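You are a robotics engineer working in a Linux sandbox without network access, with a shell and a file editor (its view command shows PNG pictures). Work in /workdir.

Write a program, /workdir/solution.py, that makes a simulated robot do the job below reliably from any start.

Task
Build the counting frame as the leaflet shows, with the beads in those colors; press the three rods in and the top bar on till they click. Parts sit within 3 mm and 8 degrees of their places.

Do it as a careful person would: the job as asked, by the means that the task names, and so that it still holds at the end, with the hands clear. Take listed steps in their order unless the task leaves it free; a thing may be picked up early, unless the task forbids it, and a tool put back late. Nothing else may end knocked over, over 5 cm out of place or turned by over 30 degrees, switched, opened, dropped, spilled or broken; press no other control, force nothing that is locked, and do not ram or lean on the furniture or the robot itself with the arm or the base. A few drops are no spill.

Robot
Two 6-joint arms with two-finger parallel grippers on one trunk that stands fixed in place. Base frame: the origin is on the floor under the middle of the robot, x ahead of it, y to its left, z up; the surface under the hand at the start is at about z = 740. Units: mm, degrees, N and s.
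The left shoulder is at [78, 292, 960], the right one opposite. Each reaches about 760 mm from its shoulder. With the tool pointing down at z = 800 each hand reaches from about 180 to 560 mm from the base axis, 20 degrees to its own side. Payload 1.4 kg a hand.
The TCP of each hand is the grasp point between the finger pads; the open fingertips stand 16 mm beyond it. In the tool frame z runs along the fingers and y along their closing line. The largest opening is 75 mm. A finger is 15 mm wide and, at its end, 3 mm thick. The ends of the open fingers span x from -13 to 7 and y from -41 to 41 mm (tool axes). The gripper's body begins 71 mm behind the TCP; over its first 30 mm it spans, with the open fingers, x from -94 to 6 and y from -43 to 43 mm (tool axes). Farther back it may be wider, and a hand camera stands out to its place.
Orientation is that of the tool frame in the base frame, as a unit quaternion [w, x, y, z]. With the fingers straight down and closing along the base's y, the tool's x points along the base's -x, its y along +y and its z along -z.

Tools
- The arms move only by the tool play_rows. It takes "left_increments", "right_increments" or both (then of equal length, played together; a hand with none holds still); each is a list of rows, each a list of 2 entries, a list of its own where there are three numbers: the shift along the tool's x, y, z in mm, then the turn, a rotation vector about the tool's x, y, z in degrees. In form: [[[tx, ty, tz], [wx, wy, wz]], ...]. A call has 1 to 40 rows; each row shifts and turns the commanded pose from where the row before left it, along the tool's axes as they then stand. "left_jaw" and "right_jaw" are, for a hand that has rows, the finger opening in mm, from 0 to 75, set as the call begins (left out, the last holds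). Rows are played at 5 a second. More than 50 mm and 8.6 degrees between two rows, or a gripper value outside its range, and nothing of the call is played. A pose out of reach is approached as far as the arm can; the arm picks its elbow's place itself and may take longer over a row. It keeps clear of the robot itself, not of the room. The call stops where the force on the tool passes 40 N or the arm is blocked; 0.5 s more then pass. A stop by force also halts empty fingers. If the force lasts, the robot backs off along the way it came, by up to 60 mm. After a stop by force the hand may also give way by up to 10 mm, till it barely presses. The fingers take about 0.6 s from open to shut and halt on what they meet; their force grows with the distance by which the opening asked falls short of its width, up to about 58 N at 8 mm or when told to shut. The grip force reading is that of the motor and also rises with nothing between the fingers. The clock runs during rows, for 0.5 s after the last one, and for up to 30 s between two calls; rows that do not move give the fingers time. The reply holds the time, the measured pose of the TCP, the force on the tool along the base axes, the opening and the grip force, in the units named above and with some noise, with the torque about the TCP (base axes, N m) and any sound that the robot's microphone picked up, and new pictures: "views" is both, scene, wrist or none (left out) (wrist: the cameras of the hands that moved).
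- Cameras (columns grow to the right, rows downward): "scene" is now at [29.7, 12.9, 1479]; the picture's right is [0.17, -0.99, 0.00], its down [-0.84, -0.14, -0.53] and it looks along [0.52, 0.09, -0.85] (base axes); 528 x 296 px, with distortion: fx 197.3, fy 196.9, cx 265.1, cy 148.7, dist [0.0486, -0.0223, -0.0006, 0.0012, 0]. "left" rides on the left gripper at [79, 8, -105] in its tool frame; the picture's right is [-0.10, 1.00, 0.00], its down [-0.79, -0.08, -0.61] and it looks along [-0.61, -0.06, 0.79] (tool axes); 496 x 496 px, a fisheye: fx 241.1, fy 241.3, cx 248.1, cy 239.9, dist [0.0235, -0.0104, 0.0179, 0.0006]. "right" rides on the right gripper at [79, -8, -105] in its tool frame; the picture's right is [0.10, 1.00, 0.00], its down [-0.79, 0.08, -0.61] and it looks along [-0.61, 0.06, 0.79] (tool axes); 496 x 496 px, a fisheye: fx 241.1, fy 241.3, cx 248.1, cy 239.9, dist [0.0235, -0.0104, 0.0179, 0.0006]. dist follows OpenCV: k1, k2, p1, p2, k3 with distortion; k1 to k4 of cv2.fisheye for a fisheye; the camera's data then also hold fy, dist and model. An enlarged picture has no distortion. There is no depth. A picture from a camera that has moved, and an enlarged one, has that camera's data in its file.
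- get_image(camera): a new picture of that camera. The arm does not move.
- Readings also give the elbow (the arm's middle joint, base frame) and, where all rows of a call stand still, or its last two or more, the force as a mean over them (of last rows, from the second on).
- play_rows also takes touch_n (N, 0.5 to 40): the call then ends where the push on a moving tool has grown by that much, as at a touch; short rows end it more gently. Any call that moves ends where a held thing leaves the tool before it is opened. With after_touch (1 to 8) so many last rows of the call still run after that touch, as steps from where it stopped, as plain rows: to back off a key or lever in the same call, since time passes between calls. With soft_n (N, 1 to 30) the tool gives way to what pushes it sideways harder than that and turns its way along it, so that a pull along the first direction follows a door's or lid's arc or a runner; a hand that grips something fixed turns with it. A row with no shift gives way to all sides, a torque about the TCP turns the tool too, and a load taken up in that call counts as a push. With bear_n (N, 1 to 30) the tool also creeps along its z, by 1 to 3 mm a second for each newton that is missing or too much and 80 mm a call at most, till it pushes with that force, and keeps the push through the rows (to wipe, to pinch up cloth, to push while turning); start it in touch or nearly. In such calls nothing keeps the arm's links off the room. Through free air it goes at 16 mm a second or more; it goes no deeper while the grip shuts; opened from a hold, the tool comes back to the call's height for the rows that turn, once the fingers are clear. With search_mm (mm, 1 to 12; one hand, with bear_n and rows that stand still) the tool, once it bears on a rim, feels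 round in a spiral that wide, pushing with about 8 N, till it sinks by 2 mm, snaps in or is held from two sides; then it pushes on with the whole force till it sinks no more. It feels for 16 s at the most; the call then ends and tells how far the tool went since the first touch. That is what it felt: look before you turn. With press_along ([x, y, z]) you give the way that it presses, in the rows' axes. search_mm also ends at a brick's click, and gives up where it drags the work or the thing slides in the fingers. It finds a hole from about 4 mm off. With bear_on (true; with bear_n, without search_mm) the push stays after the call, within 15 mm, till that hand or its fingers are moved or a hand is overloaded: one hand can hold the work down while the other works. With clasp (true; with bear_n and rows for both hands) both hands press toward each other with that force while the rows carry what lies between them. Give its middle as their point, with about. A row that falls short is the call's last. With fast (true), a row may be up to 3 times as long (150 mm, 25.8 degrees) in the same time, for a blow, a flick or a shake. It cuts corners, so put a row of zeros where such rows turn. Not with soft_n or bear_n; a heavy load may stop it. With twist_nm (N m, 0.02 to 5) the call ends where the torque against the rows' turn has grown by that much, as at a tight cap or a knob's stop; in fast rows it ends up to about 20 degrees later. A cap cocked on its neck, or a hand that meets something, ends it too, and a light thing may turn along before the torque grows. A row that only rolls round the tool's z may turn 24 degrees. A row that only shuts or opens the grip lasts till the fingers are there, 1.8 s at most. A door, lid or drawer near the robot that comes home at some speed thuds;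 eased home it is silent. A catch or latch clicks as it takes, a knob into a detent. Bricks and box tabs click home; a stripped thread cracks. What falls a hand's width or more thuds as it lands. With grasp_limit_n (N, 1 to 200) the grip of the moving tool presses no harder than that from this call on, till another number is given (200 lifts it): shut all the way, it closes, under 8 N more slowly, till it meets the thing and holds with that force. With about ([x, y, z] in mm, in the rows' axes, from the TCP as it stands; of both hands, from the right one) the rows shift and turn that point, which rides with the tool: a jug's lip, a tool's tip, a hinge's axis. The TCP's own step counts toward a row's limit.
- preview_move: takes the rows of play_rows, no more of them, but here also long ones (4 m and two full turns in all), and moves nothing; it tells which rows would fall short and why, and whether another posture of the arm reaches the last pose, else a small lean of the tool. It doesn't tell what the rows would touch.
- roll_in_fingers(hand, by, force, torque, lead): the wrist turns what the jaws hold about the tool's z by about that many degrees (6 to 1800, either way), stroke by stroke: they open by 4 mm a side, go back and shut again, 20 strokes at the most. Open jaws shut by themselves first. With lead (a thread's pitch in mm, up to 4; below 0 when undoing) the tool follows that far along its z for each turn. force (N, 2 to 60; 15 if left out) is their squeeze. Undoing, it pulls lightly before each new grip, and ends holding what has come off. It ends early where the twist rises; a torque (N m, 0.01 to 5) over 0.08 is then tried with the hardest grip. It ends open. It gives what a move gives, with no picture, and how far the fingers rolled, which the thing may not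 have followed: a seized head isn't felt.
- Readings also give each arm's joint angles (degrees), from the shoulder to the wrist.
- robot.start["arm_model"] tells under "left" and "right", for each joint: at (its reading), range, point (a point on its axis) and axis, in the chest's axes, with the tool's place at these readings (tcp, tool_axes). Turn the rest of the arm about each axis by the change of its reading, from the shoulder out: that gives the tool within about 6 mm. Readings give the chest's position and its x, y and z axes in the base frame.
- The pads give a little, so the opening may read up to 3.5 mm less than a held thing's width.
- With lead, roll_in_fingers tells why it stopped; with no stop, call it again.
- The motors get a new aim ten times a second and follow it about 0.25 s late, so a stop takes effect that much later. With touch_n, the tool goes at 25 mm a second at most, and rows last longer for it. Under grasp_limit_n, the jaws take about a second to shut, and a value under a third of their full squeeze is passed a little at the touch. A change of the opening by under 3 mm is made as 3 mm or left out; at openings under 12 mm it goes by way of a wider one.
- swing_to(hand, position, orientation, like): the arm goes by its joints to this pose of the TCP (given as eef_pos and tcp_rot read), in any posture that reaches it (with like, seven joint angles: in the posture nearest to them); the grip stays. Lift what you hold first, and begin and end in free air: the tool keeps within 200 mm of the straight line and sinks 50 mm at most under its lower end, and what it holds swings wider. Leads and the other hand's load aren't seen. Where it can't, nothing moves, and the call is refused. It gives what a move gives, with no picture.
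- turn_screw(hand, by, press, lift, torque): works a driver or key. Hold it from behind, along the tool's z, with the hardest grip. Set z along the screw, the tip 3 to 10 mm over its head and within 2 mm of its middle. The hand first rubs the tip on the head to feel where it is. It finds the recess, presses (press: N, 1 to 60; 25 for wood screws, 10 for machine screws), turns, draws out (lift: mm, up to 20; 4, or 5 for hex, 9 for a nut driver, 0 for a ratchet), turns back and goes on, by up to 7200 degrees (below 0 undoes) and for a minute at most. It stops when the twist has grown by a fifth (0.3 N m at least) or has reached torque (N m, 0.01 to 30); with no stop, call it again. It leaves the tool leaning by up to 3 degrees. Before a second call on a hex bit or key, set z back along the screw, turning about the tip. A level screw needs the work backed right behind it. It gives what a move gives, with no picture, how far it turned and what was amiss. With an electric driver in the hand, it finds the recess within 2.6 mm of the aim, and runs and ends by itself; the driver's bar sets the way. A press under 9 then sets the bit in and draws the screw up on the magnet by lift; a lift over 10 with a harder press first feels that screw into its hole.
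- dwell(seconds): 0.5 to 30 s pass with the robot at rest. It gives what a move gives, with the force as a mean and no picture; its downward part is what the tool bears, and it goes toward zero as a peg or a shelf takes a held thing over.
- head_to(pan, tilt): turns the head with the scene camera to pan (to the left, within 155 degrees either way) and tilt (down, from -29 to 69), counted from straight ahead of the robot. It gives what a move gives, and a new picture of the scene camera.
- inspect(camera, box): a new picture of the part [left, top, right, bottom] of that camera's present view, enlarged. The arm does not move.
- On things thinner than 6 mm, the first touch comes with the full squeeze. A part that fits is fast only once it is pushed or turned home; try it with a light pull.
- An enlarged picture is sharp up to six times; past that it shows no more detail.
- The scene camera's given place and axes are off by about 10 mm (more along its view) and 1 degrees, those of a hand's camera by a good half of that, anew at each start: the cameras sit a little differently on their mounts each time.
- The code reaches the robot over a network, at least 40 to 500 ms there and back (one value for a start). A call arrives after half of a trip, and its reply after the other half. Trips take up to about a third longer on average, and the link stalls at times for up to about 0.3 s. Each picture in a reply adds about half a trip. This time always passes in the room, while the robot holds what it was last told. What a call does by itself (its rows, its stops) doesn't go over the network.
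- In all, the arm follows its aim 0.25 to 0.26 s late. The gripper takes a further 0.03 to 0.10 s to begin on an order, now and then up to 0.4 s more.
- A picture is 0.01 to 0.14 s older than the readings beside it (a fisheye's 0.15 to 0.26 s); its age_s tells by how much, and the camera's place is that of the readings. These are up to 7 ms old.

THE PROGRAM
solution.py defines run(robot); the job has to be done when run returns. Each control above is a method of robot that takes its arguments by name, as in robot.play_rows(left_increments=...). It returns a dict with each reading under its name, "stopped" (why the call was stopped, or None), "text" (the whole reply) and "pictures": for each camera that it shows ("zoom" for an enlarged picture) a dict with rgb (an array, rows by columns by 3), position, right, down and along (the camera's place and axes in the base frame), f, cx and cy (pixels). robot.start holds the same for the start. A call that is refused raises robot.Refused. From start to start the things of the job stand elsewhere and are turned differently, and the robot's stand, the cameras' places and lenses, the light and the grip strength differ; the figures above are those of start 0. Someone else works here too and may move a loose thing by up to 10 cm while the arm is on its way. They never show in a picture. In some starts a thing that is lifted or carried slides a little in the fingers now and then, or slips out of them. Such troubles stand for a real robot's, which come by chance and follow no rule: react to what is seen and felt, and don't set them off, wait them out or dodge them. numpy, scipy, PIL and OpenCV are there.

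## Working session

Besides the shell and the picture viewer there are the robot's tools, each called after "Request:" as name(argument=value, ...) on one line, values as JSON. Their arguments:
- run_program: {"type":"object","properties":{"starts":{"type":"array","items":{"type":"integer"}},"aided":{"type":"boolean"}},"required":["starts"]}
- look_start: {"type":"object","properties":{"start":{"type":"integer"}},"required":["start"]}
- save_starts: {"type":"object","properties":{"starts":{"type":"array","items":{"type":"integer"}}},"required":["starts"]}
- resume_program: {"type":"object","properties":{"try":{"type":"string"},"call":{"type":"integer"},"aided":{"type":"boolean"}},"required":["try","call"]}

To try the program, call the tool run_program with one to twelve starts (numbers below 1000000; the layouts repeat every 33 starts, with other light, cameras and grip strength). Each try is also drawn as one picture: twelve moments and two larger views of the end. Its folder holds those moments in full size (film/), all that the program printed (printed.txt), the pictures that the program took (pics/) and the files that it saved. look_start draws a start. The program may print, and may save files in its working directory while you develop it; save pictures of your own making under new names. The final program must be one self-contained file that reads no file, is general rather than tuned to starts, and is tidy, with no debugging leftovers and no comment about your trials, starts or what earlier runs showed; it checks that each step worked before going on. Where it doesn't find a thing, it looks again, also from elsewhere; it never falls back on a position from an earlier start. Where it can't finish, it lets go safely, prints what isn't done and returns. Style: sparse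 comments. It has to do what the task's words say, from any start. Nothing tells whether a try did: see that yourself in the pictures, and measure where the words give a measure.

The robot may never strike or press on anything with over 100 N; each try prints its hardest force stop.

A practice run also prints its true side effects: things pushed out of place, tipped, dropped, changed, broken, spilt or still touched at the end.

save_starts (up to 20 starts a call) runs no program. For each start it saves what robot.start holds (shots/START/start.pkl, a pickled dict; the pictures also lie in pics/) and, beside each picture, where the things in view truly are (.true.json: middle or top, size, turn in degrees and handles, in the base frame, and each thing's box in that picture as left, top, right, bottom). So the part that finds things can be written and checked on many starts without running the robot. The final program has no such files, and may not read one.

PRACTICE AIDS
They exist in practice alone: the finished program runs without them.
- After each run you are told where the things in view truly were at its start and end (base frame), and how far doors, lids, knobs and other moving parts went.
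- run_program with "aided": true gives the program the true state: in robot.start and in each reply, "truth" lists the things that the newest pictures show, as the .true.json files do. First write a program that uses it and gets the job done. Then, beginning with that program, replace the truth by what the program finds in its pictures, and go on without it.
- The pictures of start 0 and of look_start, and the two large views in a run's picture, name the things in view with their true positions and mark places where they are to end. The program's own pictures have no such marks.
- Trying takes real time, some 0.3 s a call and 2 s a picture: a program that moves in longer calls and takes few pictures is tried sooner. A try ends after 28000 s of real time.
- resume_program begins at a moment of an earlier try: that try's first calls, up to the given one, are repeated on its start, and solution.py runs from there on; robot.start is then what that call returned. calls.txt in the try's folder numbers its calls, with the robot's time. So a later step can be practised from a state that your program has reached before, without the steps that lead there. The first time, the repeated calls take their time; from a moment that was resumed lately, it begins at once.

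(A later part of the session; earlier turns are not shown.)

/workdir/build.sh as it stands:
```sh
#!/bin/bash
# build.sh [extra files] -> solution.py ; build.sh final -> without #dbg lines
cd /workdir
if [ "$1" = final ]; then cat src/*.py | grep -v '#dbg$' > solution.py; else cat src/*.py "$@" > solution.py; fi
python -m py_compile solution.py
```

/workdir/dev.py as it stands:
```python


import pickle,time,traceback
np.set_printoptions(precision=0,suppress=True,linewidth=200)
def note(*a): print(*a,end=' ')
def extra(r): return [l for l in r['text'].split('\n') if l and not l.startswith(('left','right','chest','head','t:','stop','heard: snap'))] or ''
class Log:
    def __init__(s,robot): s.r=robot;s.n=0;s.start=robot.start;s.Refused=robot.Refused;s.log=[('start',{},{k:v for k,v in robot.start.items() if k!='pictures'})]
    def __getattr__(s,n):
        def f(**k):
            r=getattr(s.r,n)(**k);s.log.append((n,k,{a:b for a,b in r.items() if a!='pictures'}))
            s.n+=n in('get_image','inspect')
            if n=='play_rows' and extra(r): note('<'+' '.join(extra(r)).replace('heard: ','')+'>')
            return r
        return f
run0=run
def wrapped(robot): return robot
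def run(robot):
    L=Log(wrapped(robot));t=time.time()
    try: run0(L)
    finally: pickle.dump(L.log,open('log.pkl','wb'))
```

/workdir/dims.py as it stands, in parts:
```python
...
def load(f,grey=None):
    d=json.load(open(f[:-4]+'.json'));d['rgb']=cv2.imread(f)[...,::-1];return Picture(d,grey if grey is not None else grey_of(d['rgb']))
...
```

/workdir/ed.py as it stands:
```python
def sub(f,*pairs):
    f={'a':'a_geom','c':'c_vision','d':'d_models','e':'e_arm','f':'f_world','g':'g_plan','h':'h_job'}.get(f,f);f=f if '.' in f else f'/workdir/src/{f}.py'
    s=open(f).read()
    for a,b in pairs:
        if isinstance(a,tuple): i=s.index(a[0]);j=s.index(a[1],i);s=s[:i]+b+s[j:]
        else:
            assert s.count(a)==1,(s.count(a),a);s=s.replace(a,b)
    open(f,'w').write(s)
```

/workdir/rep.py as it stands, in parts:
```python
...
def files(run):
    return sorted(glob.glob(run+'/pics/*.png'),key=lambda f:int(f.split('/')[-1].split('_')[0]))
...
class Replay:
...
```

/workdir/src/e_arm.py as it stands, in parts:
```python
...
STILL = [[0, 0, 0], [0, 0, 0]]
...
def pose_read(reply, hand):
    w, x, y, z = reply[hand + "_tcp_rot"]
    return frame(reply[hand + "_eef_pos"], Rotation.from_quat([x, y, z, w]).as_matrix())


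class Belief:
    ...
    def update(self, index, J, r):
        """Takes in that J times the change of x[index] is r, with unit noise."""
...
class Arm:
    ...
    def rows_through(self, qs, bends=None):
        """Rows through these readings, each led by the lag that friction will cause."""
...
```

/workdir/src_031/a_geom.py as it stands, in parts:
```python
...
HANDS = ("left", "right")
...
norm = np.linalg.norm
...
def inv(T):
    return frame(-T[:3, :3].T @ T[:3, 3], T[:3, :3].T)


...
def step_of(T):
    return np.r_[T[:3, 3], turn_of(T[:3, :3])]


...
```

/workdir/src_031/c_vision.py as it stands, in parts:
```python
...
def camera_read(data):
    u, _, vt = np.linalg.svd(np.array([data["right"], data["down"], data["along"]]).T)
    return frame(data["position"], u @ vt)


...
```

View /workdir/tmp/m.png

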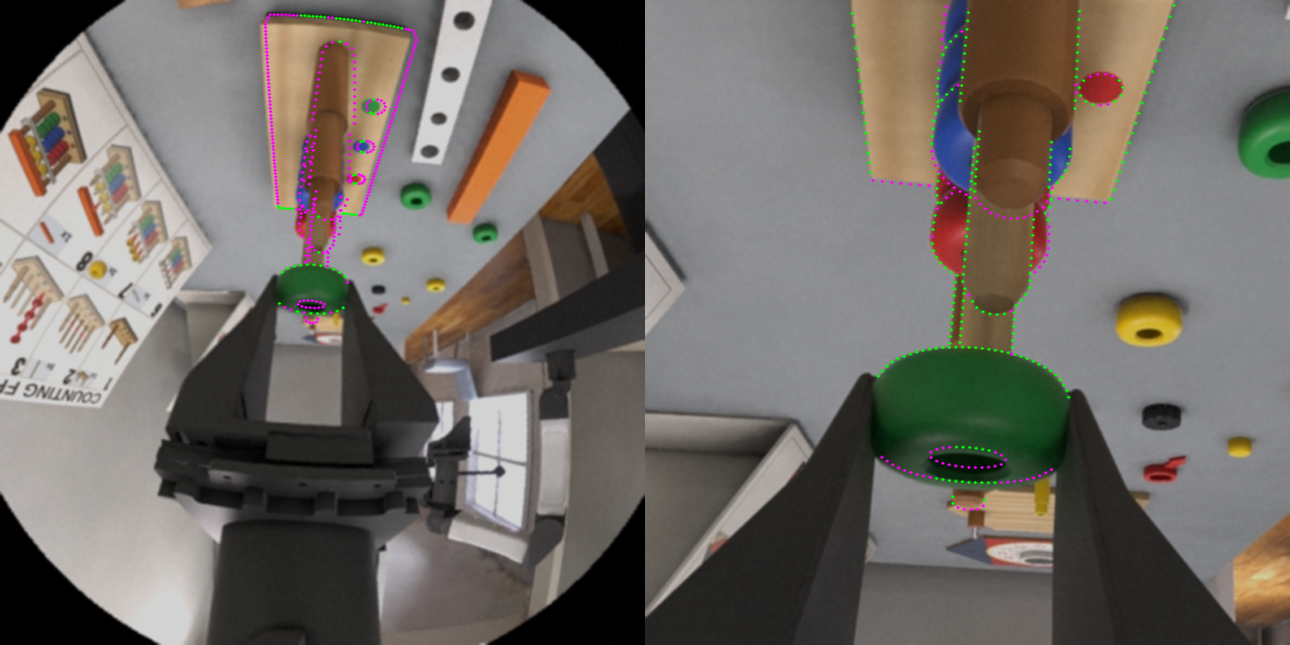

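```bash
cd /workdir && export OMP_NUM_THREADS=1 OPENBLAS_NUM_THREADS=1; cat > an63.py <<'EOF'
exec(open('off.py').read())
import rep
allv=[]
for run in sys.argv[1:]:
    R=rep.Replay('runs/'+run);n=0;last={}
    nom={h:inv(pose_read(R.start,h))@camera_read(R.start['pictures'][h]) for h in HANDS}
    for i,(nm,a,r) in enumerate(R.all):
        if nm in('get_image','inspect'):
            n+=1;h=a['camera']
            if h in HANDS:
                d=json.load(open(R.files[n-1][:-4]+'.json'))
                v=step_of(inv(pose_read(last,h))@camera_read(d)@inv(nom[h]));allv.append(norm(v[:3]))
                if norm(v[:3])>.7 or (run=='031_start120' and n in(100,101)): print(run,n,nm,v,d.get('age_s'),len(prev.get(h+'_increments',[])),sorted(r)[:3])
        else: last.update(r);prev=a
print(np.percentile(allv,[50,90,99,99.9]).round(2).tolist())
EOF
python an63.py $(cd runs; ls -d 031_*)
```

```text
031_start104 48 get_image [-0.5 -0.4 -0.3  0.  -0.1 -0. ] 0.178 6 ['stopped', 'taken', 'text']
031_start104 57 get_image [ 1.   0.2  0.8  0.2  0.2 -0.1] 0.193 20 ['stopped', 'taken', 'text']
031_start104 58 inspect [ 1.   0.2  0.8  0.2  0.2 -0.1] 0.169 20 ['2.79 times; it has an f, cx and cy of its own', 'stopped', 'text']
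031_start104 91 get_image [-0.3 -0.2 -0.6  0.1 -0.2  0. ] 0.177 21 ['stopped', 'taken', 'text']
031_start104 94 get_image [-0.5 -0.5 -0.3  0.1 -0.1 -0. ] 0.169 11 ['stopped', 'taken', 'text']
031_start104 127 get_image [-0.2 -0.1 -0.7  0.1 -0.1 -0. ] 0.179 8 ['stopped', 'taken', 'text']
031_start104 139 get_image [ 1.2 -0.5  1.   0.3  0.2 -0. ] 0.192 27 ['stopped', 'taken', 'text']
031_start111 10 get_image [ 0.9  0.1  0.3 -0.1  0.1 -0. ] 0.224 14 ['stopped', 'taken', 'text']
031_start111 35 get_image [ 1.  -0.3 -0.3  0.1 -0.   0. ] 0.18 17 ['stopped', 'taken', 'text']
031_start111 36 inspect [ 0.7 -0.2 -0.5  0.1 -0.   0. ] 0.164 17 ['2.77 times; it has an f, cx and cy of its own', 'stopped', 'text']
031_start119 14 get_image [0.5 0.4 0.4 0.  0.2 0. ] 0.212 14 ['stopped', 'taken', 'text']
031_start119 15 get_image [0.1 0.5 0.6 0.1 0.1 0.1] 0.201 10 ['stopped', 'taken', 'text']
031_start119 39 get_image [ 0.4 -0.4  0.4  0.1  0.1  0. ] 0.201 16 ['stopped', 'taken', 'text']
031_start119 74 get_image [ 0.1 -1.1  0.2  0.2  0.1  0.1] 0.212 37 ['stopped', 'taken', 'text']
031_start119 120 get_image [-0.2 -0.4  0.8  0.2 -0.  -0. ] 0.183 24 ['stopped', 'taken', 'text']
031_start119 121 inspect [-0.2 -0.4  0.8  0.2 -0.  -0. ] 0.211 24 ['2.78 times; it has an f, cx and cy of its own', 'stopped', 'text']
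031_start120 100 get_image [0.6 0.2 1.1 0.  0.1 0. ] 0.212 23 ['stopped', 'taken', 'text']
031_start120 101 inspect [ 0.7  0.2  1.2 -0.   0.1  0. ] 0.223 23 ['2.76 times; it has an f, cx and cy of its own', 'stopped', 'text']
031_start122 117 get_image [ 0.5 -0.4  0.4  0.1  0.2  0.1] 0.182 17 ['stopped', 'taken', 'text']
031_start123 47 get_image [ 0.2 -0.5  0.6  0.2  0.1  0.1] 0.225 18 ['stopped', 'taken', 'text']
031_start123 48 inspect [ 0.2 -0.5  0.6  0.2  0.1  0.1] 0.228 18 ['2.80 times; it has an f, cx and cy of its own', 'stopped', 'text']
031_start123 61 get_image [-0.  -0.5  0.5  0.1  0.1 -0. ] 0.225 12 ['stopped', 'taken', 'text']
031_start123 105 get_image [ 0.7 -0.1  0.  -0.  -0.   0.1] 0.184 11 ['stopped', 'taken', 'text']
031_start123 106 inspect [ 0.7 -0.1  0.  -0.  -0.   0.1] 0.183 11 ['2.77 times; it has an f, cx and cy of its own', 'stopped', 'text']
031_start124 14 get_image [0.7 0.  0.6 0.  0.2 0.2] 0.197 14 ['stopped', 'taken', 'text']
031_start124 122 get_image [ 0.4 -0.3 -0.5 -0.   0.  -0. ] 0.18 18 ['stopped', 'taken', 'text']
031_start127 35 get_image [-0.1 -0.  -0.9  0.  -0.1  0.1] 0.169 6 ['stopped', 'taken', 'text']
031_start127 113 get_image [-0.6  0.6 -0.  -0.1 -0.1  0.1] 0.178 27 ['stopped', 'taken', 'text']
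031_start127 134 get_image [ 0.  -0.7 -0.5  0.1 -0.   0. ] 0.177 17 ['stopped', 'taken', 'text']
031_start128 13 get_image [-1.2 -0.5 -0.8  0.2 -0.3 -0.1] 0.219 10 ['stopped', 'taken', 'text']
031_start128 128 get_image [ 0.6  0.3 -0.3 -0.   0.1 -0.1] 0.169 24 ['stopped', 'taken', 'text']
031_start128 129 inspect [ 0.6  0.3 -0.3 -0.   0.1 -0.1] 0.176 24 ['2.80 times; it has an f, cx and cy of its own', 'stopped', 'text']
031_start129 13 get_image [-0.2 -0.8  0.2 -0.   0.  -0. ] 0.207 10 ['stopped', 'taken', 'text']
031_start129 25 get_image [ 0.5 -0.5  0.  -0.  -0.   0. ] 0.219 4 ['stopped', 'taken', 'text']
031_start129 26 inspect [ 0.5 -0.5  0.  -0.  -0.   0. ] 0.207 4 ['2.20 times; it has an f, cx and cy of its own', 'stopped', 'text']
031_start129 52 get_image [ 0.7 -0.4  0.2  0.1  0.1  0. ] 0.248 13 ['stopped', 'taken', 'text']
031_start129 53 inspect [ 0.7 -0.4  0.2  0.1  0.1  0. ] 0.239 13 ['2.73 times; it has an f, cx and cy of its own', 'stopped', 'text']
031_start129 74 get_image [-0.3  0.1 -0.7  0.   0.1  0.1] 0.256 16 ['stopped', 'taken', 'text']
031_start129 75 inspect [-0.3  0.1 -0.7  0.   0.1  0.1] 0.257 16 ['2.74 times; it has an f, cx and cy of its own', 'stopped', 'text']
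031_start129 81 get_image [ 0.7 -0.   0.2 -0.1  0.1 -0. ] 0.207 13 ['stopped', 'taken', 'text']
031_start129 82 get_image [ 0.5 -0.5  0.2 -0.  -0.  -0. ] 0.229 15 ['stopped', 'taken', 'text']
031_start129 83 inspect [ 0.5 -0.5  0.2 -0.  -0.  -0. ] 0.229 15 ['2.74 times; it has an f, cx and cy of its own', 'stopped', 'text']
031_start130 9 get_image [ 0.3  0.6  0.3 -0.   0.   0.1] 0.216 10 ['stopped', 'taken', 'text']
031_start130 14 get_image [ 0.3 -0.9  0.1  0.  -0.   0.2] 0.217 14 ['stopped', 'taken', 'text']
031_start130 37 get_image [1.1 0.  0.7 0.1 0.1 0.1] 0.222 4 ['stopped', 'taken', 'text']
031_start130 38 inspect [ 1.1 -0.   0.7  0.1  0.1  0.1] 0.222 4 ['2.81 times; it has an f, cx and cy of its own', 'stopped', 'text']
031_start130 58 inspect [ 0.5 -0.4  0.3  0.2  0.1  0.1] 0.211 24 ['2.80 times; it has an f, cx and cy of its own', 'stopped', 'text']
031_start130 103 get_image [ 0.7 -0.2  0.4  0.1 -0.  -0. ] 0.215 21 ['stopped', 'taken', 'text']
031_start130 104 inspect [ 0.7 -0.2  0.3  0.1  0.  -0. ] 0.215 21 ['2.77 times; it has an f, cx and cy of its own', 'stopped', 'text']
031_start130 115 get_image [ 0.2 -0.7  0.2  0.1  0.   0.1] 0.227 17 ['stopped', 'taken', 'text']
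031_start37 67 get_image [-0.6  0.4 -0.5 -0.  -0.2  0.1] 0.191 21 ['stopped', 'taken', 'text']
031_start37 68 inspect [-0.6  0.4 -0.5 -0.  -0.2  0.1] 0.201 21 ['2.78 times; it has an f, cx and cy of its own', 'stopped', 'text']
031_start37 83 inspect [0.8 0.3 0.4 0.  0.  0. ] 0.188 25 ['2.75 times; it has an f, cx and cy of its own', 'stopped', 'text']
031_start37 108 inspect [-0.2  0.6 -0.2 -0.1 -0.   0.1] 0.193 18 ['2.80 times; it has an f, cx and cy of its own', 'stopped', 'text']
[0.35, 0.56, 0.9, 1.51]
```

```bash
cd /workdir && python - <<'EOF'
from ed import sub
sub('e',('self.rows_through(qs) + [STILL], jaw)','self.rows_through(qs) + [STILL] * (3 if free else 1), jaw)'))
EOF
cp -r src src_032 && ./build.sh dev.py
```

```text
(no output)
```

Request:
run_program(starts=[99,100,101,102,105,106,108,109,112,113,116,117])

```text
start 99: the program ran to its end; ended at 1005 s after 469 calls; force stops 0; side effects: none; picture: runs/032_start99/film.png
truly, at the start (base frame, mm): counting frame foot middle [554.0, -1.0, 816.0], turned -83.0 degrees; red bead middle [458.0, 247.0, 748.0], turned 142.0 degrees; red bead middle [476.0, 163.0, 748.0], turned 104.0 degrees; red bead middle [467.0, -234.0, 748.0], turned -144.0 degrees; red bead middle [539.0, 263.0, 748.0], turned -167.0 degrees; blue bead middle [348.0, 266.0, 748.0], turned 99.0 degrees; blue bead middle [368.0, -242.0, 748.0], turned 130.0 degrees; blue bead middle [395.0, 330.0, 748.0], turned 119.0 degrees; blue bead middle [355.0, 166.0, 748.0], turned 140.0 degrees; green bead middle [324.0, 17.0, 748.0], turned 152.0 degrees; green bead middle [415.0, -164.0, 748.0], turned 47.0 degrees; green bead middle [525.0, -238.0, 748.0], turned -179.0 degrees; green bead middle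 [340.0, -177.0, 748.0], turned 151.0 degrees; yellow bead middle [675.0, -56.0, 748.0], turned -36.0 degrees; yellow bead middle [338.0, 88.0, 748.0], turned -169.0 degrees; yellow bead middle [671.0, 173.0, 748.0], turned 24.0 degrees
truly, at the end (base frame, mm): counting frame foot middle [554.0, -1.0, 816.0], turned -83.0 degrees; red bead middle [549.0, 40.0, 788.0], turned 76.0 degrees; red bead middle [549.0, 40.0, 804.0], turned 45.0 degrees; red bead middle [549.0, 41.0, 820.0], turned -146.0 degrees; red bead middle [549.0, 41.0, 772.0], turned 126.0 degrees; blue bead middle [554.0, -1.0, 788.0], turned 40.0 degrees; blue bead middle [554.0, -1.0, 804.0], turned -162.0 degrees; blue bead middle [555.0, -1.0, 820.0], turned 22.0 degrees; blue bead middle [554.0, -1.0, 772.0], turned 91.0 degrees; green bead middle [559.0, -42.0, 788.0], turned 94.0 degrees; green bead middle [560.0, -42.0, 804.0], turned 19.0 degrees; green bead middle [560.0, -43.0, 772.0], turned 173.0 degrees; green bead middle [560.0, -42.0, 820.0], turned 165.0 degrees; yellow bead middle [559.0, -43.0, 860.0], turned 6.0 degrees; yellow bead middle [549.0, 41.0, 860.0], turned 173.0 degrees; yellow bead middle [555.0, -2.0, 860.0], turned -10.0 degrees
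room-8 |0 s1.8:1:2 k12 pin0.2,-0.2 F14 |1 s1.8:1:3 k11 pin-0.3,-1.4 F18r |2 s1.8:-1:2 k11 pin0.3,-0.6 F14 |3 room-9 |4 |5 |6 room-6 |7 |8 |9 |10 |11 room-3 |12 |13 |14 |15 |16 |17 |18 room-1 |19 F14 The counting frame is built.

start 100: the program ran to its end; ended at 1031 s after 518 calls; force stops 0; side effects: none; picture: runs/032_start100/film.png
truly, at the start (base frame, mm): counting frame foot middle [549.0, -64.0, 816.0], turned -91.0 degrees; red bead middle [313.0, 295.0, 748.0], turned -95.0 degrees; red bead middle [272.0, 139.0, 748.0], turned -107.0 degrees; red bead middle [642.0, -130.0, 748.0], turned 20.0 degrees; red bead middle [616.0, 120.0, 748.0], turned 151.0 degrees; blue bead middle [322.0, 201.0, 748.0], turned -139.0 degrees; blue bead middle [534.0, -345.0, 748.0], turned 87.0 degrees; blue bead middle [474.0, 87.0, 748.0], turned -59.0 degrees; blue bead middle [288.0, 37.0, 748.0], turned 82.0 degrees; green bead middle [454.0, -245.0, 748.0], turned -11.0 degrees; green bead middle [287.0, -279.0, 748.0], turned 75.0 degrees; green bead middle [692.0, -344.0, 748.0], turned 81.0 degrees; green bead middle [282.0, -47.0, 748.0], turned -147.0 degrees; yellow bead middle [636.0, -10.0, 748.0], turned 38.0 degrees; yellow bead middle [546.0, 129.0, 748.0], turned -54.0 degrees; yellow bead middle [391.0, 101.0, 748.0], turned 129.0 degrees
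truly, at the end (base frame, mm): counting frame foot middle [549.0, -64.0, 816.0], turned -91.0 degrees; red bead middle [551.0, -22.0, 820.0], turned -151.0 degrees; red bead middle [550.0, -22.0, 804.0], turned -109.0 degrees; red bead middle [550.0, -22.0, 788.0], turned 106.0 degrees; red bead middle [550.0, -22.0, 772.0], turned 175.0 degrees; blue bead middle [550.0, -64.0, 804.0], turned 156.0 degrees; blue bead middle [549.0, -64.0, 772.0], turned 97.0 degrees; blue bead middle [549.0, -64.0, 788.0], turned -102.0 degrees; blue bead middle [550.0, -63.0, 820.0], turned 15.0 degrees; green bead middle [549.0, -106.0, 772.0], turned 63.0 degrees; green bead middle [549.0, -106.0, 820.0], turned 100.0 degrees; green bead middle [548.0, -106.0, 804.0], turned 176.0 degrees; green bead middle [548.0, -106.0, 788.0], turned -151.0 degrees; yellow bead middle [549.0, -64.0, 860.0], turned 27.0 degrees; yellow bead middle [548.0, -105.0, 860.0], turned -102.0 degrees; yellow bead middle [550.0, -22.0, 860.0], turned 124.0 degrees
missing ['green'] search 702 -325 behind red [ 641. -129.] room-1 lay [294.  92.] behind yellow [635.  -8.] room-2 m [-3. -2.  0.] lay [398.  20.] |0 s1.8:1:1 k10 pin-0.1,-0.2 F14 |1 s2.7:2:2 k11 pin-0.3,-1.3 F10 |2 s1.8:-1:-0 k12 pin-0.0,-0.8 F14r seat 0.74/47 [-0.  0.] |3 |4 |5 |6 |7 |8 |9 |10 |11 |12 |13 |14 |15 |16 |17 |18 n |19 F14 The counting frame is built.

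start 101: the program ran to its end; ended at 1022 s after 479 calls; force stops 0; side effects: none; picture: runs/032_start101/film.png
truly, at the start (base frame, mm): counting frame foot middle [468.0, -60.0, 816.0], turned -87.0 degrees; red bead middle [436.0, 86.0, 748.0], turned 173.0 degrees; red bead middle [560.0, -2.0, 748.0], turned 86.0 degrees; red bead middle [277.0, -305.0, 748.0], turned 111.0 degrees; red bead middle [286.0, 121.0, 748.0], turned 89.0 degrees; blue bead middle [505.0, 141.0, 748.0], turned -24.0 degrees; blue bead middle [369.0, -212.0, 748.0], turned -29.0 degrees; blue bead middle [254.0, 206.0, 748.0], turned -27.0 degrees; blue bead middle [636.0, 282.0, 748.0], turned 57.0 degrees; green bead middle [241.0, -37.0, 748.0], turned -3.0 degrees; green bead middle [442.0, -221.0, 748.0], turned -75.0 degrees; green bead middle [457.0, -345.0, 748.0], turned 49.0 degrees; green bead middle [286.0, 298.0, 748.0], turned -124.0 degrees; yellow bead middle [461.0, -281.0, 748.0], turned 125.0 degrees; yellow bead middle [244.0, 47.0, 748.0], turned 112.0 degrees; yellow bead middle [479.0, 230.0, 748.0], turned -65.0 degrees
truly, at the end (base frame, mm): counting frame foot middle [467.0, -60.0, 816.0], turned -87.0 degrees; red bead middle [465.0, -19.0, 788.0], turned 147.0 degrees; red bead middle [466.0, -18.0, 804.0], turned 45.0 degrees; red bead middle [465.0, -19.0, 820.0], turned 92.0 degrees; red bead middle [465.0, -18.0, 772.0], turned 106.0 degrees; blue bead middle [468.0, -60.0, 804.0], turned -78.0 degrees; blue bead middle [468.0, -61.0, 772.0], turned 59.0 degrees; blue bead middle [468.0, -60.0, 788.0], turned -1.0 degrees; blue bead middle [468.0, -60.0, 820.0], turned -8.0 degrees; green bead middle [470.0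, -102.0, 804.0], turned 7.0 degrees; green bead middle [470.0, -102.0, 788.0], turned 11.0 degrees; green bead middle [470.0, -102.0, 772.0], turned 135.0 degrees; green bead middle [469.0, -102.0, 820.0], turned -94.0 degrees; yellow bead middle [466.0, -18.0, 860.0], turned 173.0 degrees; yellow bead middle [470.0, -102.0, 860.0], turned 79.0 degrees; yellow bead middle [467.0, -61.0, 860.0], turned -107.0 degrees
|0 s1.8:1:0 k13 pin0.0,-0.2 F14 |1 s1.8:1:2 k11 pin-0.4,-1.0 F14 |2 s1.8:-0:2 k10 pin-0.2,-0.3 F14 |3 |4 |5 |6 |7 |8 |9 |10 
  !! #275 p76 the fingers missed the blue part !! found blue [576. 269. 748.] 0 |11 |12 |13 |14 |15 |16 |17 |18 |19 F14 The counting frame is built.

start 102: the program ran to its end; ended at 1043 s after 511 calls; force stops 0; side effects: none; picture: runs/032_start102/film.png
truly, at the start (base frame, mm): counting frame foot middle [527.0, 141.0, 816.0], turned -99.0 degrees; red bead middle [446.0, 285.0, 748.0], turned -19.0 degrees; red bead middle [402.0, 176.0, 748.0], turned -55.0 degrees; red bead middle [250.0, 100.0, 748.0], turned -85.0 degrees; red bead middle [323.0, 137.0, 748.0], turned -80.0 degrees; blue bead middle [566.0, 294.0, 748.0], turned 162.0 degrees; blue bead middle [353.0, -176.0, 748.0], turned 115.0 degrees; blue bead middle [249.0, 242.0, 748.0], turned -30.0 degrees; blue bead middle [255.0, -79.0, 748.0], turned -55.0 degrees; green bead middle [571.0, -126.0, 748.0], turned 30.0 degrees; green bead middle [454.0, -105.0, 748.0], turned 11.0 degrees; green bead middle [277.0, -150.0, 748.0], turned 150.0 degrees; green bead middle [531.0, -9.0, 748.0], turned 86.0 degrees; yellow bead middle [292.0, -250.0, 748.0], turned 107.0 degrees; yellow bead middle [472.0, -35.0, 748.0], turned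 -178.0 degrees; yellow bead middle [310.0, 216.0, 748.0], turned -168.0 degrees
truly, at the end (base frame, mm): counting frame foot middle [512.0, 132.0, 816.0], turned -96.0 degrees; red bead middle [516.0, 173.0, 820.0], turned -131.0 degrees; red bead middle [516.0, 173.0, 804.0], turned -125.0 degrees; red bead middle [517.0, 174.0, 772.0], turned -104.0 degrees; red bead middle [517.0, 174.0, 788.0], turned -100.0 degrees; blue bead middle [512.0, 132.0, 788.0], turned 79.0 degrees; blue bead middle [511.0, 132.0, 804.0], turned 82.0 degrees; blue bead middle [512.0, 132.0, 820.0], turned -52.0 degrees; blue bead middle [512.0, 131.0, 772.0], turned -74.0 degrees; green bead middle [507.0, 90.0, 804.0], turned 91.0 degrees; green bead middle [507.0, 90.0, 788.0], turned -10.0 degrees; green bead middle [508.0, 90.0, 772.0], turned 118.0 degrees; green bead middle [508.0, 90.0, 820.0], turned 115.0 degrees; yellow bead middle [512.0, 132.0, 860.0], turned 115.0 degrees; yellow bead middle [516.0, 173.0, 860.0], turned 160.0 degrees; yellow bead middle [508.0, 89.0, 860.0], turned 60.0 degrees
haul 1 [-15. -13.] [515. 129.] -94 [ 2. -3.  1.] [510. 133.] -96 |0 s1.8:2:0 k14 pin-0.4,-0.3 F18 |1 s1.8:1:3 k10 pin0.4,-0.5 F18r |2 s1.8:1:3 k10 pin0.4,-0.3 F14r seat 0.60/69 [0. 0.] |3 retry red p43 found red [388. 309. 748.] 0 
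  !! #158 p43 the red part is not where it was !! d12 |4 |5 |6 |7 d4 |8 d4 m [-3.  2. -3.] |9 |10 |11 |12 d3 |13 |14 |15 |16 |17 |18 |19 F14 The counting frame is built.

start 105: the program ran to its end; ended at 1058 s after 497 calls; force stops 0; side effects: none; picture: runs/032_start105/film.png
truly, at the start (base frame, mm): counting frame foot middle [520.0, -100.0, 816.0], turned -90.0 degrees; red bead middle [612.0, 62.0, 748.0], turned -104.0 degrees; red bead middle [374.0, 89.0, 748.0], turned -169.0 degrees; red bead middle [377.0, -303.0, 748.0], turned -164.0 degrees; red bead middle [471.0, -243.0, 748.0], turned 169.0 degrees; blue bead middle [519.0, 164.0, 748.0], turned 70.0 degrees; blue bead middle [441.0, 55.0, 748.0], turned 127.0 degrees; blue bead middle [608.0, -87.0, 748.0], turned 124.0 degrees; blue bead middle [620.0, -207.0, 748.0], turned 38.0 degrees; green bead middle [412.0, -390.0, 748.0], turned -46.0 degrees; green bead middle [654.0, -366.0, 748.0], turned 58.0 degrees; green bead middle [479.0, -365.0, 748.0], turned 28.0 degrees; green bead middle [313.0, 120.0, 748.0], turned 148.0 degrees; yellow bead middle [414.0, -112.0, 748.0], turned -64.0 degrees; yellow bead middle [435.0, -174.0, 748.0], turned 48.0 degrees; yellow bead middle [297.0, 21.0, 748.0], turned -179.0 degrees
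truly, at the end (base frame, mm): counting frame foot middle [519.0, -100.0, 816.0], turned -91.0 degrees; red bead middle [520.0, -58.0, 820.0], turned -90.0 degrees; red bead middle [519.0, -58.0, 772.0], turned 146.0 degrees; red bead middle [519.0, -58.0, 788.0], turned -67.0 degrees; red bead middle [519.0, -58.0, 804.0], turned -96.0 degrees; blue bead middle [519.0, -100.0, 820.0], turned 23.0 degrees; blue bead middle [518.0, -99.0, 772.0], turned 170.0 degrees; blue bead middle [519.0, -99.0, 788.0], turned 170.0 degrees; blue bead middle [519.0, -99.0, 804.0], turned 113.0 degrees; green bead middle [518.0, -142.0, 772.0], turned 58.0 degrees; green bead middle [518.0, -142.0, 820.0], turned 156.0 degrees; green bead middle [518.0, -142.0, 804.0], turned 135.0 degrees; green bead middle [518.0, -142.0, 788.0], turned 179.0 degrees; yellow bead middle [518.0, -100.0, 860.0], turned -29.0 degrees; yellow bead middle [518.0, -142.0, 860.0], turned 102.0 degrees; yellow bead middle [520.0, -57.0, 860.0], turned 176.0 degrees
missing ['blue'] search 625 -203 behind blue [606. -86.] room-1 lay [414.  -4.] |0 s1.8:1:1 k12 pin-0.1,-0.8 F14r |1 s1.8:1:3 k11 pin-0.5,-0.9 F14 |2 s1.8:1:0 k11 pin-0.0,-0.1 F14 |3 |4 |5 |6 |7 |8 |9 |10 |11 |12 |13 |14 |15 
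  !! #386 p105 the right arm stopped: stopped in row 6 (right hand): the held thing left the tool; the commanded pose is now the measured one !! DROPPED found beam [ 294. -213.  746.] 0 |16 |17 |18 |19 F10 The counting frame is built.

start 106: the program ran to its end; ended at 1031 s after 448 calls; force stops 0; side effects: none; picture: runs/032_start106/film.png
truly, at the start (base frame, mm): counting frame foot middle [473.0, -201.0, 816.0], turned -96.0 degrees; red bead middle [321.0, -57.0, 748.0], turned 46.0 degrees; red bead middle [256.0, 62.0, 748.0], turned 17.0 degrees; red bead middle [577.0, -321.0, 748.0], turned -152.0 degrees; red bead middle [389.0, 89.0, 748.0], turned -125.0 degrees; blue bead middle [293.0, 3.0, 748.0], turned 167.0 degrees; blue bead middle [299.0, -389.0, 748.0], turned 14.0 degrees; blue bead middle [442.0, -53.0, 748.0], turned 57.0 degrees; blue bead middle [420.0, -406.0, 748.0], turned -82.0 degrees; green bead middle [582.0, -195.0, 748.0], turned 139.0 degrees; green bead middle [404.0, -474.0, 748.0], turned 4.0 degrees; green bead middle [342.0, -496.0, 748.0], turned -54.0 degrees; green bead middle [324.0, 84.0, 748.0], turned 9.0 degrees; yellow bead middle [243.0, -129.0, 748.0], turned -41.0 degrees; yellow bead middle [546.0, -9.0, 748.0], turned 47.0 degrees; yellow bead middle [589.0, -126.0, 748.0], turned 115.0 degrees
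truly, at the end (base frame, mm): counting frame foot middle [473.0, -201.0, 816.0], turned -96.0 degrees; red bead middle [477.0, -159.0, 772.0], turned 89.0 degrees; red bead middle [477.0, -159.0, 788.0], turned 26.0 degrees; red bead middle [477.0, -160.0, 820.0], turned -87.0 degrees; red bead middle [477.0, -159.0, 804.0], turned -85.0 degrees; blue bead middle [473.0, -201.0, 772.0], turned -165.0 degrees; blue bead middle [473.0, -201.0, 804.0], turned 144.0 degrees; blue bead middle [473.0, -202.0, 820.0], turned 97.0 degrees; blue bead middle [473.0, -201.0, 788.0], turned 16.0 degrees; green bead middle [469.0, -243.0, 820.0], turned 149.0 degrees; green bead middle [469.0, -243.0, 788.0], turned 112.0 degrees; green bead middle [469.0, -244.0, 772.0], turned 66.0 degrees; green bead middle [469.0, -244.0, 804.0], turned 36.0 degrees; yellow bead middle [473.0, -201.0, 860.0], turned -61.0 degrees; yellow bead middle [477.0, -159.0, 860.0], turned 67.0 degrees; yellow bead middle [468.0, -243.0, 860.0], turned 102.0 degrees
|0 s1.8:1:1 k11 pin0.3,-0.1 F14r |1 s2.3:1:3 k11 pin-0.1,-0.8 F14 |2 s1.8:1:2 k9 pin0.3,1.2 F14 |3 |4 |5 |6 |7 |8 |9 |10 |11 |12 |13 |14 |15 |16 |17 |18 |19 F14 The counting frame is built.

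start 108: the program ran to its end; ended at 1211 s after 532 calls; force stops 0; side effects: none; picture: runs/032_start108/film.png
truly, at the start (base frame, mm): counting frame foot middle [554.0, -106.0, 816.0], turned 113.0 degrees; red bead middle [617.0, 165.0, 748.0], turned 39.0 degrees; red bead middle [547.0, 165.0, 748.0], turned -53.0 degrees; red bead middle [321.0, -345.0, 748.0], turned -163.0 degrees; red bead middle [373.0, 93.0, 748.0], turned -131.0 degrees; blue bead middle [435.0, 31.0, 748.0], turned 79.0 degrees; blue bead middle [335.0, -280.0, 748.0], turned -6.0 degrees; blue bead middle [377.0, 193.0, 748.0], turned -129.0 degrees; blue bead middle [527.0, 67.0, 748.0], turned 31.0 degrees; green bead middle [469.0, -259.0, 748.0], turned -174.0 degrees; green bead middle [278.0, -34.0, 748.0], turned -116.0 degrees; green bead middle [460.0, -355.0, 748.0], turned 116.0 degrees; green bead middle [466.0, 175.0, 748.0], turned 174.0 degrees; yellow bead middle [639.0, -285.0, 748.0], turned -154.0 degrees; yellow bead middle [306.0, 30.0, 748.0], turned -135.0 degrees; yellow bead middle [297.0, 181.0, 748.0], turned 139.0 degrees
truly, at the end (base frame, mm): counting frame foot middle [538.0, -83.0, 816.0], turned 115.0 degrees; red bead middle [556.0, -121.0, 820.0], turned 19.0 degrees; red bead middle [556.0, -121.0, 804.0], turned -58.0 degrees; red bead middle [556.0, -121.0, 788.0], turned -111.0 degrees; red bead middle [556.0, -121.0, 772.0], turned -139.0 degrees; blue bead middle [538.0, -83.0, 772.0], turned 49.0 degrees; blue bead middle [538.0, -83.0, 804.0], turned -4.0 degrees; blue bead middle [538.0, -83.0, 820.0], turned -160.0 degrees; blue bead middle [538.0, -83.0, 788.0], turned -9.0 degrees; green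 bead middle [520.0, -45.0, 820.0], turned -107.0 degrees; green bead middle [519.0, -45.0, 788.0], turned -117.0 degrees; green bead middle [520.0, -45.0, 804.0], turned 145.0 degrees; green bead middle [520.0, -46.0, 772.0], turned 127.0 degrees; yellow bead middle [520.0, -45.0, 860.0], turned -104.0 degrees; yellow bead middle [556.0, -121.0, 860.0], turned 137.0 degrees; yellow bead middle [538.0, -83.0, 860.0], turned 48.0 degrees
haul 8 [-16.  28.] [539. -80.] 114 [3. 4. 1.] [537. -84.] 115 |0 s1.8:1:0 k12 pin-0.6,1.2 F10 |1 s2.3:2:3 k11 pin-0.9,0.5 F14 |2 m [-0. -4. -2.] s1.8:1:1 k11 pin0.3,-0.2 F14r |3 |4 |5 |6 |7 n |8 |9 |10 m [0. 3. 0.] n |11 |12 |13 |14 |15 |16 retry yellow p117 found yellow [321. 254. 748.] 0 
  !! #432 p117 the yellow part is not where it was !! ye45 |17 |18 |19 n F14 The counting frame is built.

start 109: the program ran to its end; ended at 962 s after 461 calls; force stops 0; side effects: none; picture: runs/032_start109/film.png
truly, at the start (base frame, mm): counting frame foot middle [499.0, -123.0, 816.0], turned -91.0 degrees; red bead middle [334.0, 126.0, 748.0], turned 88.0 degrees; red bead middle [607.0, 210.0, 748.0], turned 147.0 degrees; red bead middle [356.0, -313.0, 748.0], turned 153.0 degrees; red bead middle [400.0, 25.0, 748.0], turned 87.0 degrees; blue bead middle [389.0, 138.0, 748.0], turned 160.0 degrees; blue bead middle [341.0, -393.0, 748.0], turned -121.0 degrees; blue bead middle [487.0, 37.0, 748.0], turned 104.0 degrees; blue bead middle [452.0, 132.0, 748.0], turned 56.0 degrees; green bead middle [631.0, -207.0, 748.0], turned 77.0 degrees; green bead middle [274.0, -352.0, 748.0], turned 82.0 degrees; green bead middle [439.0, -338.0, 748.0], turned 42.0 degrees; green bead middle [522.0, 126.0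, 748.0], turned 67.0 degrees; yellow bead middle [296.0, -294.0, 748.0], turned 112.0 degrees; yellow bead middle [597.0, -130.0, 748.0], turned 88.0 degrees; yellow bead middle [336.0, 211.0, 748.0], turned -76.0 degrees
truly, at the end (base frame, mm): counting frame foot middle [499.0, -123.0, 816.0], turned -91.0 degrees; red bead middle [499.0, -82.0, 788.0], turned 121.0 degrees; red bead middle [500.0, -81.0, 820.0], turned 101.0 degrees; red bead middle [500.0, -81.0, 804.0], turned -73.0 degrees; red bead middle [499.0, -82.0, 772.0], turned 121.0 degrees; blue bead middle [498.0, -123.0, 788.0], turned -164.0 degrees; blue bead middle [499.0, -123.0, 772.0], turned -8.0 degrees; blue bead middle [498.0, -123.0, 804.0], turned 157.0 degrees; blue bead middle [498.0, -124.0, 820.0], turned 14.0 degrees; green bead middle [498.0, -165.0, 788.0], turned 153.0 degrees; green bead middle [497.0, -166.0, 820.0], turned 37.0 degrees; green bead middle [498.0, -166.0, 772.0], turned 137.0 degrees; green bead middle [498.0, -166.0, 804.0], turned 113.0 degrees; yellow bead middle [499.0, -124.0, 860.0], turned 125.0 degrees; yellow bead middle [498.0, -166.0, 860.0], turned 80.0 degrees; yellow bead middle [500.0, -81.0, 860.0], turned -93.0 degrees
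|0 s1.8:1:2 k11 pin-0.5,0.2 F14r |1 s1.8:0:3 k12 pin-0.3,-0.4 F14 |2 s1.8:1:0 k11 pin0.4,0.2 F10 |3 |4 |5 |6 |7 |8 |9 |10 |11 |12 d4 |13 |14 |15 |16 |17 |18 d4 |19 F10 The counting frame is built.

start 112: the program ran to its end; ended at 982 s after 493 calls; force stops 0; side effects: none; picture: runs/032_start112/film.png
truly, at the start (base frame, mm): counting frame foot middle [491.0, -100.0, 816.0], turned -94.0 degrees; red bead middle [581.0, 21.0, 748.0], turned -103.0 degrees; red bead middle [574.0, 227.0, 748.0], turned -18.0 degrees; red bead middle [468.0, -302.0, 748.0], turned -144.0 degrees; red bead middle [265.0, -170.0, 748.0], turned 39.0 degrees; blue bead middle [244.0, 256.0, 748.0], turned -156.0 degrees; blue bead middle [307.0, -301.0, 748.0], turned -29.0 degrees; blue bead middle [384.0, 23.0, 748.0], turned -109.0 degrees; blue bead middle [582.0, -130.0, 748.0], turned -25.0 degrees; green bead middle [240.0, -234.0, 748.0], turned -103.0 degrees; green bead middle [375.0, -295.0, 748.0], turned -150.0 degrees; green bead middle [419.0, -367.0, 748.0], turned -163.0 degrees; green bead middle [584.0, -192.0, 748.0], turned 149.0 degrees; yellow bead middle [372.0, -171.0, 748.0], turned 62.0 degrees; yellow bead middle [416.0, 98.0, 748.0], turned -27.0 degrees; yellow bead middle [340.0, 83.0, 748.0], turned -7.0 degrees
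truly, at the end (base frame, mm): counting frame foot middle [491.0, -100.0, 816.0], turned -94.0 degrees; red bead middle [494.0, -58.0, 804.0], turned -160.0 degrees; red bead middle [494.0, -58.0, 820.0], turned -96.0 degrees; red bead middle [495.0, -58.0, 772.0], turned -54.0 degrees; red bead middle [494.0, -58.0, 788.0], turned 179.0 degrees; blue bead middle [491.0, -100.0, 804.0], turned -155.0 degrees; blue bead middle [491.0, -99.0, 788.0], turned 32.0 degrees; blue bead middle [491.0, -100.0, 772.0], turned -77.0 degrees; blue bead middle [491.0, -101.0, 820.0], turned -12.0 degrees; green bead middle [488.0, -142.0, 820.0], turned -79.0 degrees; green bead middle [487.0, -142.0, 772.0], turned -82.0 degrees; green bead middle [488.0, -142.0, 788.0], turned -76.0 degrees; green bead middle [488.0, -142.0, 804.0], turned -135.0 degrees; yellow bead middle [491.0, -100.0, 860.0], turned 92.0 degrees; yellow bead middle [487.0, -141.0, 860.0], turned -17.0 degrees; yellow bead middle [494.0, -58.0, 860.0], turned -16.0 degrees
|0 s2.7:1:3 k11 pin-0.5,0.4 F10 |1 s2.3:2:2 k11 pin-0.5,-0.8 F14 |2 s1.8:0:-0 k11 pin-0.2,0.0 F18 |3 |4 |5 d3 |6 |7 |8 |9 |10 |11 retry green p79 found green [ 344. -233.  748.] 0 
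  !! #292 p79 the green part is not where it was !! |12 |13 |14 |15 |16 |17 |18 |19 n n n n n n n n F6 The counting frame is built.

start 113: the program ran to its end; ended at 1186 s after 549 calls; force stops 0; side effects: none; picture: runs/032_start113/film.png
truly, at the start (base frame, mm): counting frame foot middle [516.0, -68.0, 816.0], turned -89.0 degrees; red bead middle [484.0, 99.0, 748.0], turned 2.0 degrees; red bead middle [550.0, 130.0, 748.0], turned 65.0 degrees; red bead middle [473.0, -344.0, 748.0], turned 98.0 degrees; red bead middle [298.0, 52.0, 748.0], turned -47.0 degrees; blue bead middle [481.0, 193.0, 748.0], turned 50.0 degrees; blue bead middle [379.0, -340.0, 748.0], turned 146.0 degrees; blue bead middle [278.0, -37.0, 748.0], turned 15.0 degrees; blue bead middle [340.0, -233.0, 748.0], turned -142.0 degrees; green bead middle [305.0, -319.0, 748.0], turned 125.0 degrees; green bead middle [259.0, -241.0, 748.0], turned 147.0 degrees; green bead middle [296.0, 141.0, 748.0], turned 96.0 degrees; yellow bead middle [621.0, -113.0, 748.0], turned -11.0 degrees; yellow bead middle [617.0, -42.0, 748.0], turned 13.0 degrees; yellow bead middle [598.0, 27.0, 748.0], turned -171.0 degrees; middle beam middle [401.0, -57.0, 746.0], turned -87.0 degrees
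truly, at the end (base frame, mm): counting frame foot middle [516.0, -69.0, 816.0], turned -89.0 degrees; red bead middle [516.0, -27.0, 804.0], turned 30.0 degrees; red bead middle [516.0, -27.0, 820.0], turned 5.0 degrees; red bead middle [515.0, -27.0, 788.0], turned 164.0 degrees; red bead middle [515.0, -27.0, 772.0], turned -92.0 degrees; blue bead middle [516.0, -68.0, 820.0], turned 58.0 degrees; blue bead middle [516.0, -68.0, 772.0], turned -138.0 degrees; blue bead middle [516.0, -68.0, 788.0], turned 31.0 degrees; blue bead middle [516.0, -68.0, 804.0], turned -126.0 degrees; green bead middle [517.0, -110.0, 788.0], turned -48.0 degrees; green bead middle [517.0, -110.0, 820.0], turned -53.0 degrees; green bead middle [517.0, -110.0, 804.0], turned 45.0 degrees; green bead middle [517.0, -111.0, 772.0], turned 121.0 degrees; yellow bead middle [516.0, -69.0, 860.0], turned 60.0 degrees; yellow bead middle [515.0, -27.0, 860.0], turned 40.0 degrees; yellow bead middle [517.0, -111.0, 860.0], turned -155.0 degrees
missing ['yellow'] search 589 35 behind yellow [615. -42.] lay [358.  92.] behind yellow [ 620. -114.] room-1 lay [ 510. -220.] |0 s1.8:1:1 k12 pin0.3,-0.7 F18 |1 s2.3:1:2 k11 pin-0.1,-1.3 F14r |2 s1.8:0:0 k11 pin0.7,0.3 F14r |3 |4 
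  !! #183 p45 the fingers missed the red part !! found red [ 501. -291.  748.] 0 |5 |6 |7 |8 |9 |10 |11 |12 |13 |14 |15 |16 |17 |18 |19 retry bar p133 
  !! #493 p133 the bar part is not where it was !! retry bar p134 retry bar p143 
  !! #508 p143 the bar part is not where it was !! retry bar p144 lay [398.  -4.] F14 The counting frame is built.

start 116: the program ran to its end; ended at 1027 s after 495 calls; force stops 0; side effects: none; picture: runs/032_start116/film.png
truly, at the start (base frame, mm): counting frame foot middle [550.0, -50.0, 816.0], turned 91.0 degrees; red bead middle [407.0, 150.0, 748.0], turned -138.0 degrees; red bead middle [636.0, 223.0, 748.0], turned 174.0 degrees; red bead middle [468.0, -291.0, 748.0], turned -97.0 degrees; red bead middle [376.0, -227.0, 748.0], turned -154.0 degrees; blue bead middle [540.0, 144.0, 748.0], turned -171.0 degrees; blue bead middle [448.0, -220.0, 748.0], turned -19.0 degrees; blue bead middle [474.0, 117.0, 748.0], turned 136.0 degrees; blue bead middle [411.0, 78.0, 748.0], turned -108.0 degrees; green bead middle [551.0, -272.0, 748.0], turned -46.0 degrees; green bead middle [693.0, -278.0, 748.0], turned -54.0 degrees; green bead middle [680.0, -173.0, 748.0], turned 131.0 degrees; green bead middle [555.0, 234.0, 748.0], turned -118.0 degrees; yellow bead middle [658.0, -22.0, 748.0], turned -48.0 degrees; yellow bead middle [343.0, 142.0, 748.0], turned -43.0 degrees; yellow bead middle [665.0, 121.0, 748.0], turned 58.0 degrees
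truly, at the end (base frame, mm): counting frame foot middle [550.0, -50.0, 816.0], turned 91.0 degrees; red bead middle [552.0, -92.0, 788.0], turned 168.0 degrees; red bead middle [551.0, -91.0, 820.0], turned 111.0 degrees; red bead middle [551.0, -92.0, 772.0], turned -111.0 degrees; red bead middle [552.0, -92.0, 804.0], turned 163.0 degrees; blue bead middle [550.0, -50.0, 820.0], turned -168.0 degrees; blue bead middle [551.0, -50.0, 772.0], turned -37.0 degrees; blue bead middle [550.0, -50.0, 788.0], turned 91.0 degrees; blue bead middle [550.0, -50.0, 804.0], turned -152.0 degrees; green bead middle [549.0, -7.0, 788.0], turned -29.0 degrees; green bead middle [550.0, -8.0, 804.0], turned -36.0 degrees; green bead middle [549.0, -8.0, 820.0], turned -174.0 degrees; green bead middle [550.0, -8.0, 772.0], turned -112.0 degrees; yellow bead middle [551.0, -49.0, 860.0], turned -22.0 degrees; yellow bead middle [551.0, -91.0, 860.0], turned -38.0 degrees; yellow bead middle [549.0, -8.0, 860.0], turned 4.0 degrees
behind yellow [657. -23.] L51c6 d5 lay [358. -20.] |0 s2.7:2:3 k10 pin0.1,-0.8 F14 |1 s1.8:1:1 k12 pin0.1,-0.6 F14r |2 s1.8:0:1 k9 pin-0.1,0.9 F14 |3 |4 |5 |6 |7 |8 m [2. 2. 7.] |9 |10 |11 |12 |13 |14 |15 n |16 |17 |18 |19 n n n F14 The counting frame is built.

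start 117: the program ran to its end; ended at 1207 s after 518 calls; force stops 0; side effects: none; picture: runs/032_start117/film.png
truly, at the start (base frame, mm): counting frame foot middle [459.0, 15.0, 816.0], turned -93.0 degrees; red bead middle [384.0, 178.0, 748.0], turned 93.0 degrees; red bead middle [454.0, 201.0, 748.0], turned 173.0 degrees; red bead middle [431.0, -160.0, 748.0], turned 18.0 degrees; red bead middle [277.0, 283.0, 748.0], turned 118.0 degrees; blue bead middle [534.0, 179.0, 748.0], turned 109.0 degrees; blue bead middle [344.0, -238.0, 748.0], turned 172.0 degrees; blue bead middle [252.0, -25.0, 748.0], turned 94.0 degrees; blue bead middle [252.0, 380.0, 748.0], turned 3.0 degrees; green bead middle [550.0, -95.0, 748.0], turned 17.0 degrees; green bead middle [555.0, -21.0, 748.0], turned -92.0 degrees; green bead middle [586.0, -213.0, 748.0], turned 157.0 degrees; green bead middle [280.0, 129.0, 748.0], turned -75.0 degrees; yellow bead middle [314.0, -165.0, 748.0], turned 3.0 degrees; yellow bead middle [351.0, 247.0, 748.0], turned -128.0 degrees; yellow bead middle [502.0, 265.0, 748.0], turned -2.0 degrees
truly, at the end (base frame, mm): counting frame foot middle [459.0, 15.0, 816.0], turned -93.0 degrees; red bead middle [461.0, 57.0, 788.0], turned -3.0 degrees; red bead middle [460.0, 57.0, 772.0], turned 81.0 degrees; red bead middle [461.0, 57.0, 804.0], turned 70.0 degrees; red bead middle [460.0, 57.0, 820.0], turned 121.0 degrees; blue bead middle [458.0, 15.0, 804.0], turned 58.0 degrees; blue bead middle [459.0, 15.0, 772.0], turned -135.0 degrees; blue bead middle [459.0, 15.0, 788.0], turned 75.0 degrees; blue bead middle [459.0, 15.0, 820.0], turned 65.0 degrees; green bead middle [457.0, -27.0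, 820.0], turned 74.0 degrees; green bead middle [457.0, -28.0, 804.0], turned -47.0 degrees; green bead middle [457.0, -28.0, 788.0], turned -125.0 degrees; green bead middle [457.0, -28.0, 772.0], turned -52.0 degrees; yellow bead middle [459.0, 14.0, 860.0], turned 16.0 degrees; yellow bead middle [457.0, -27.0, 860.0], turned -126.0 degrees; yellow bead middle [460.0, 56.0, 860.0], turned -49.0 degrees
missing ['green'] search 588 -205 |0 s1.8:-0:3 miss15 pin-0.1 s3.5:2:4 miss15 pin0.2 s3.5:2:2 k11 pin0.5,-1.9 F14 |1 s1.8:1:2 k10 pin0.1,-0.3 F14r |2 s1.8:-0:1 k11 pin0.4,-0.1 F10 |3 retry red p44 found red [458. 263. 748.] 0 
  !! #183 p44 the red part is not where it was !! |4 |5 |6 |7 |8 |9 |10 |11 |12 |13 |14 |15 |16 |17 |18 |19 F18 The counting frame is built.
```

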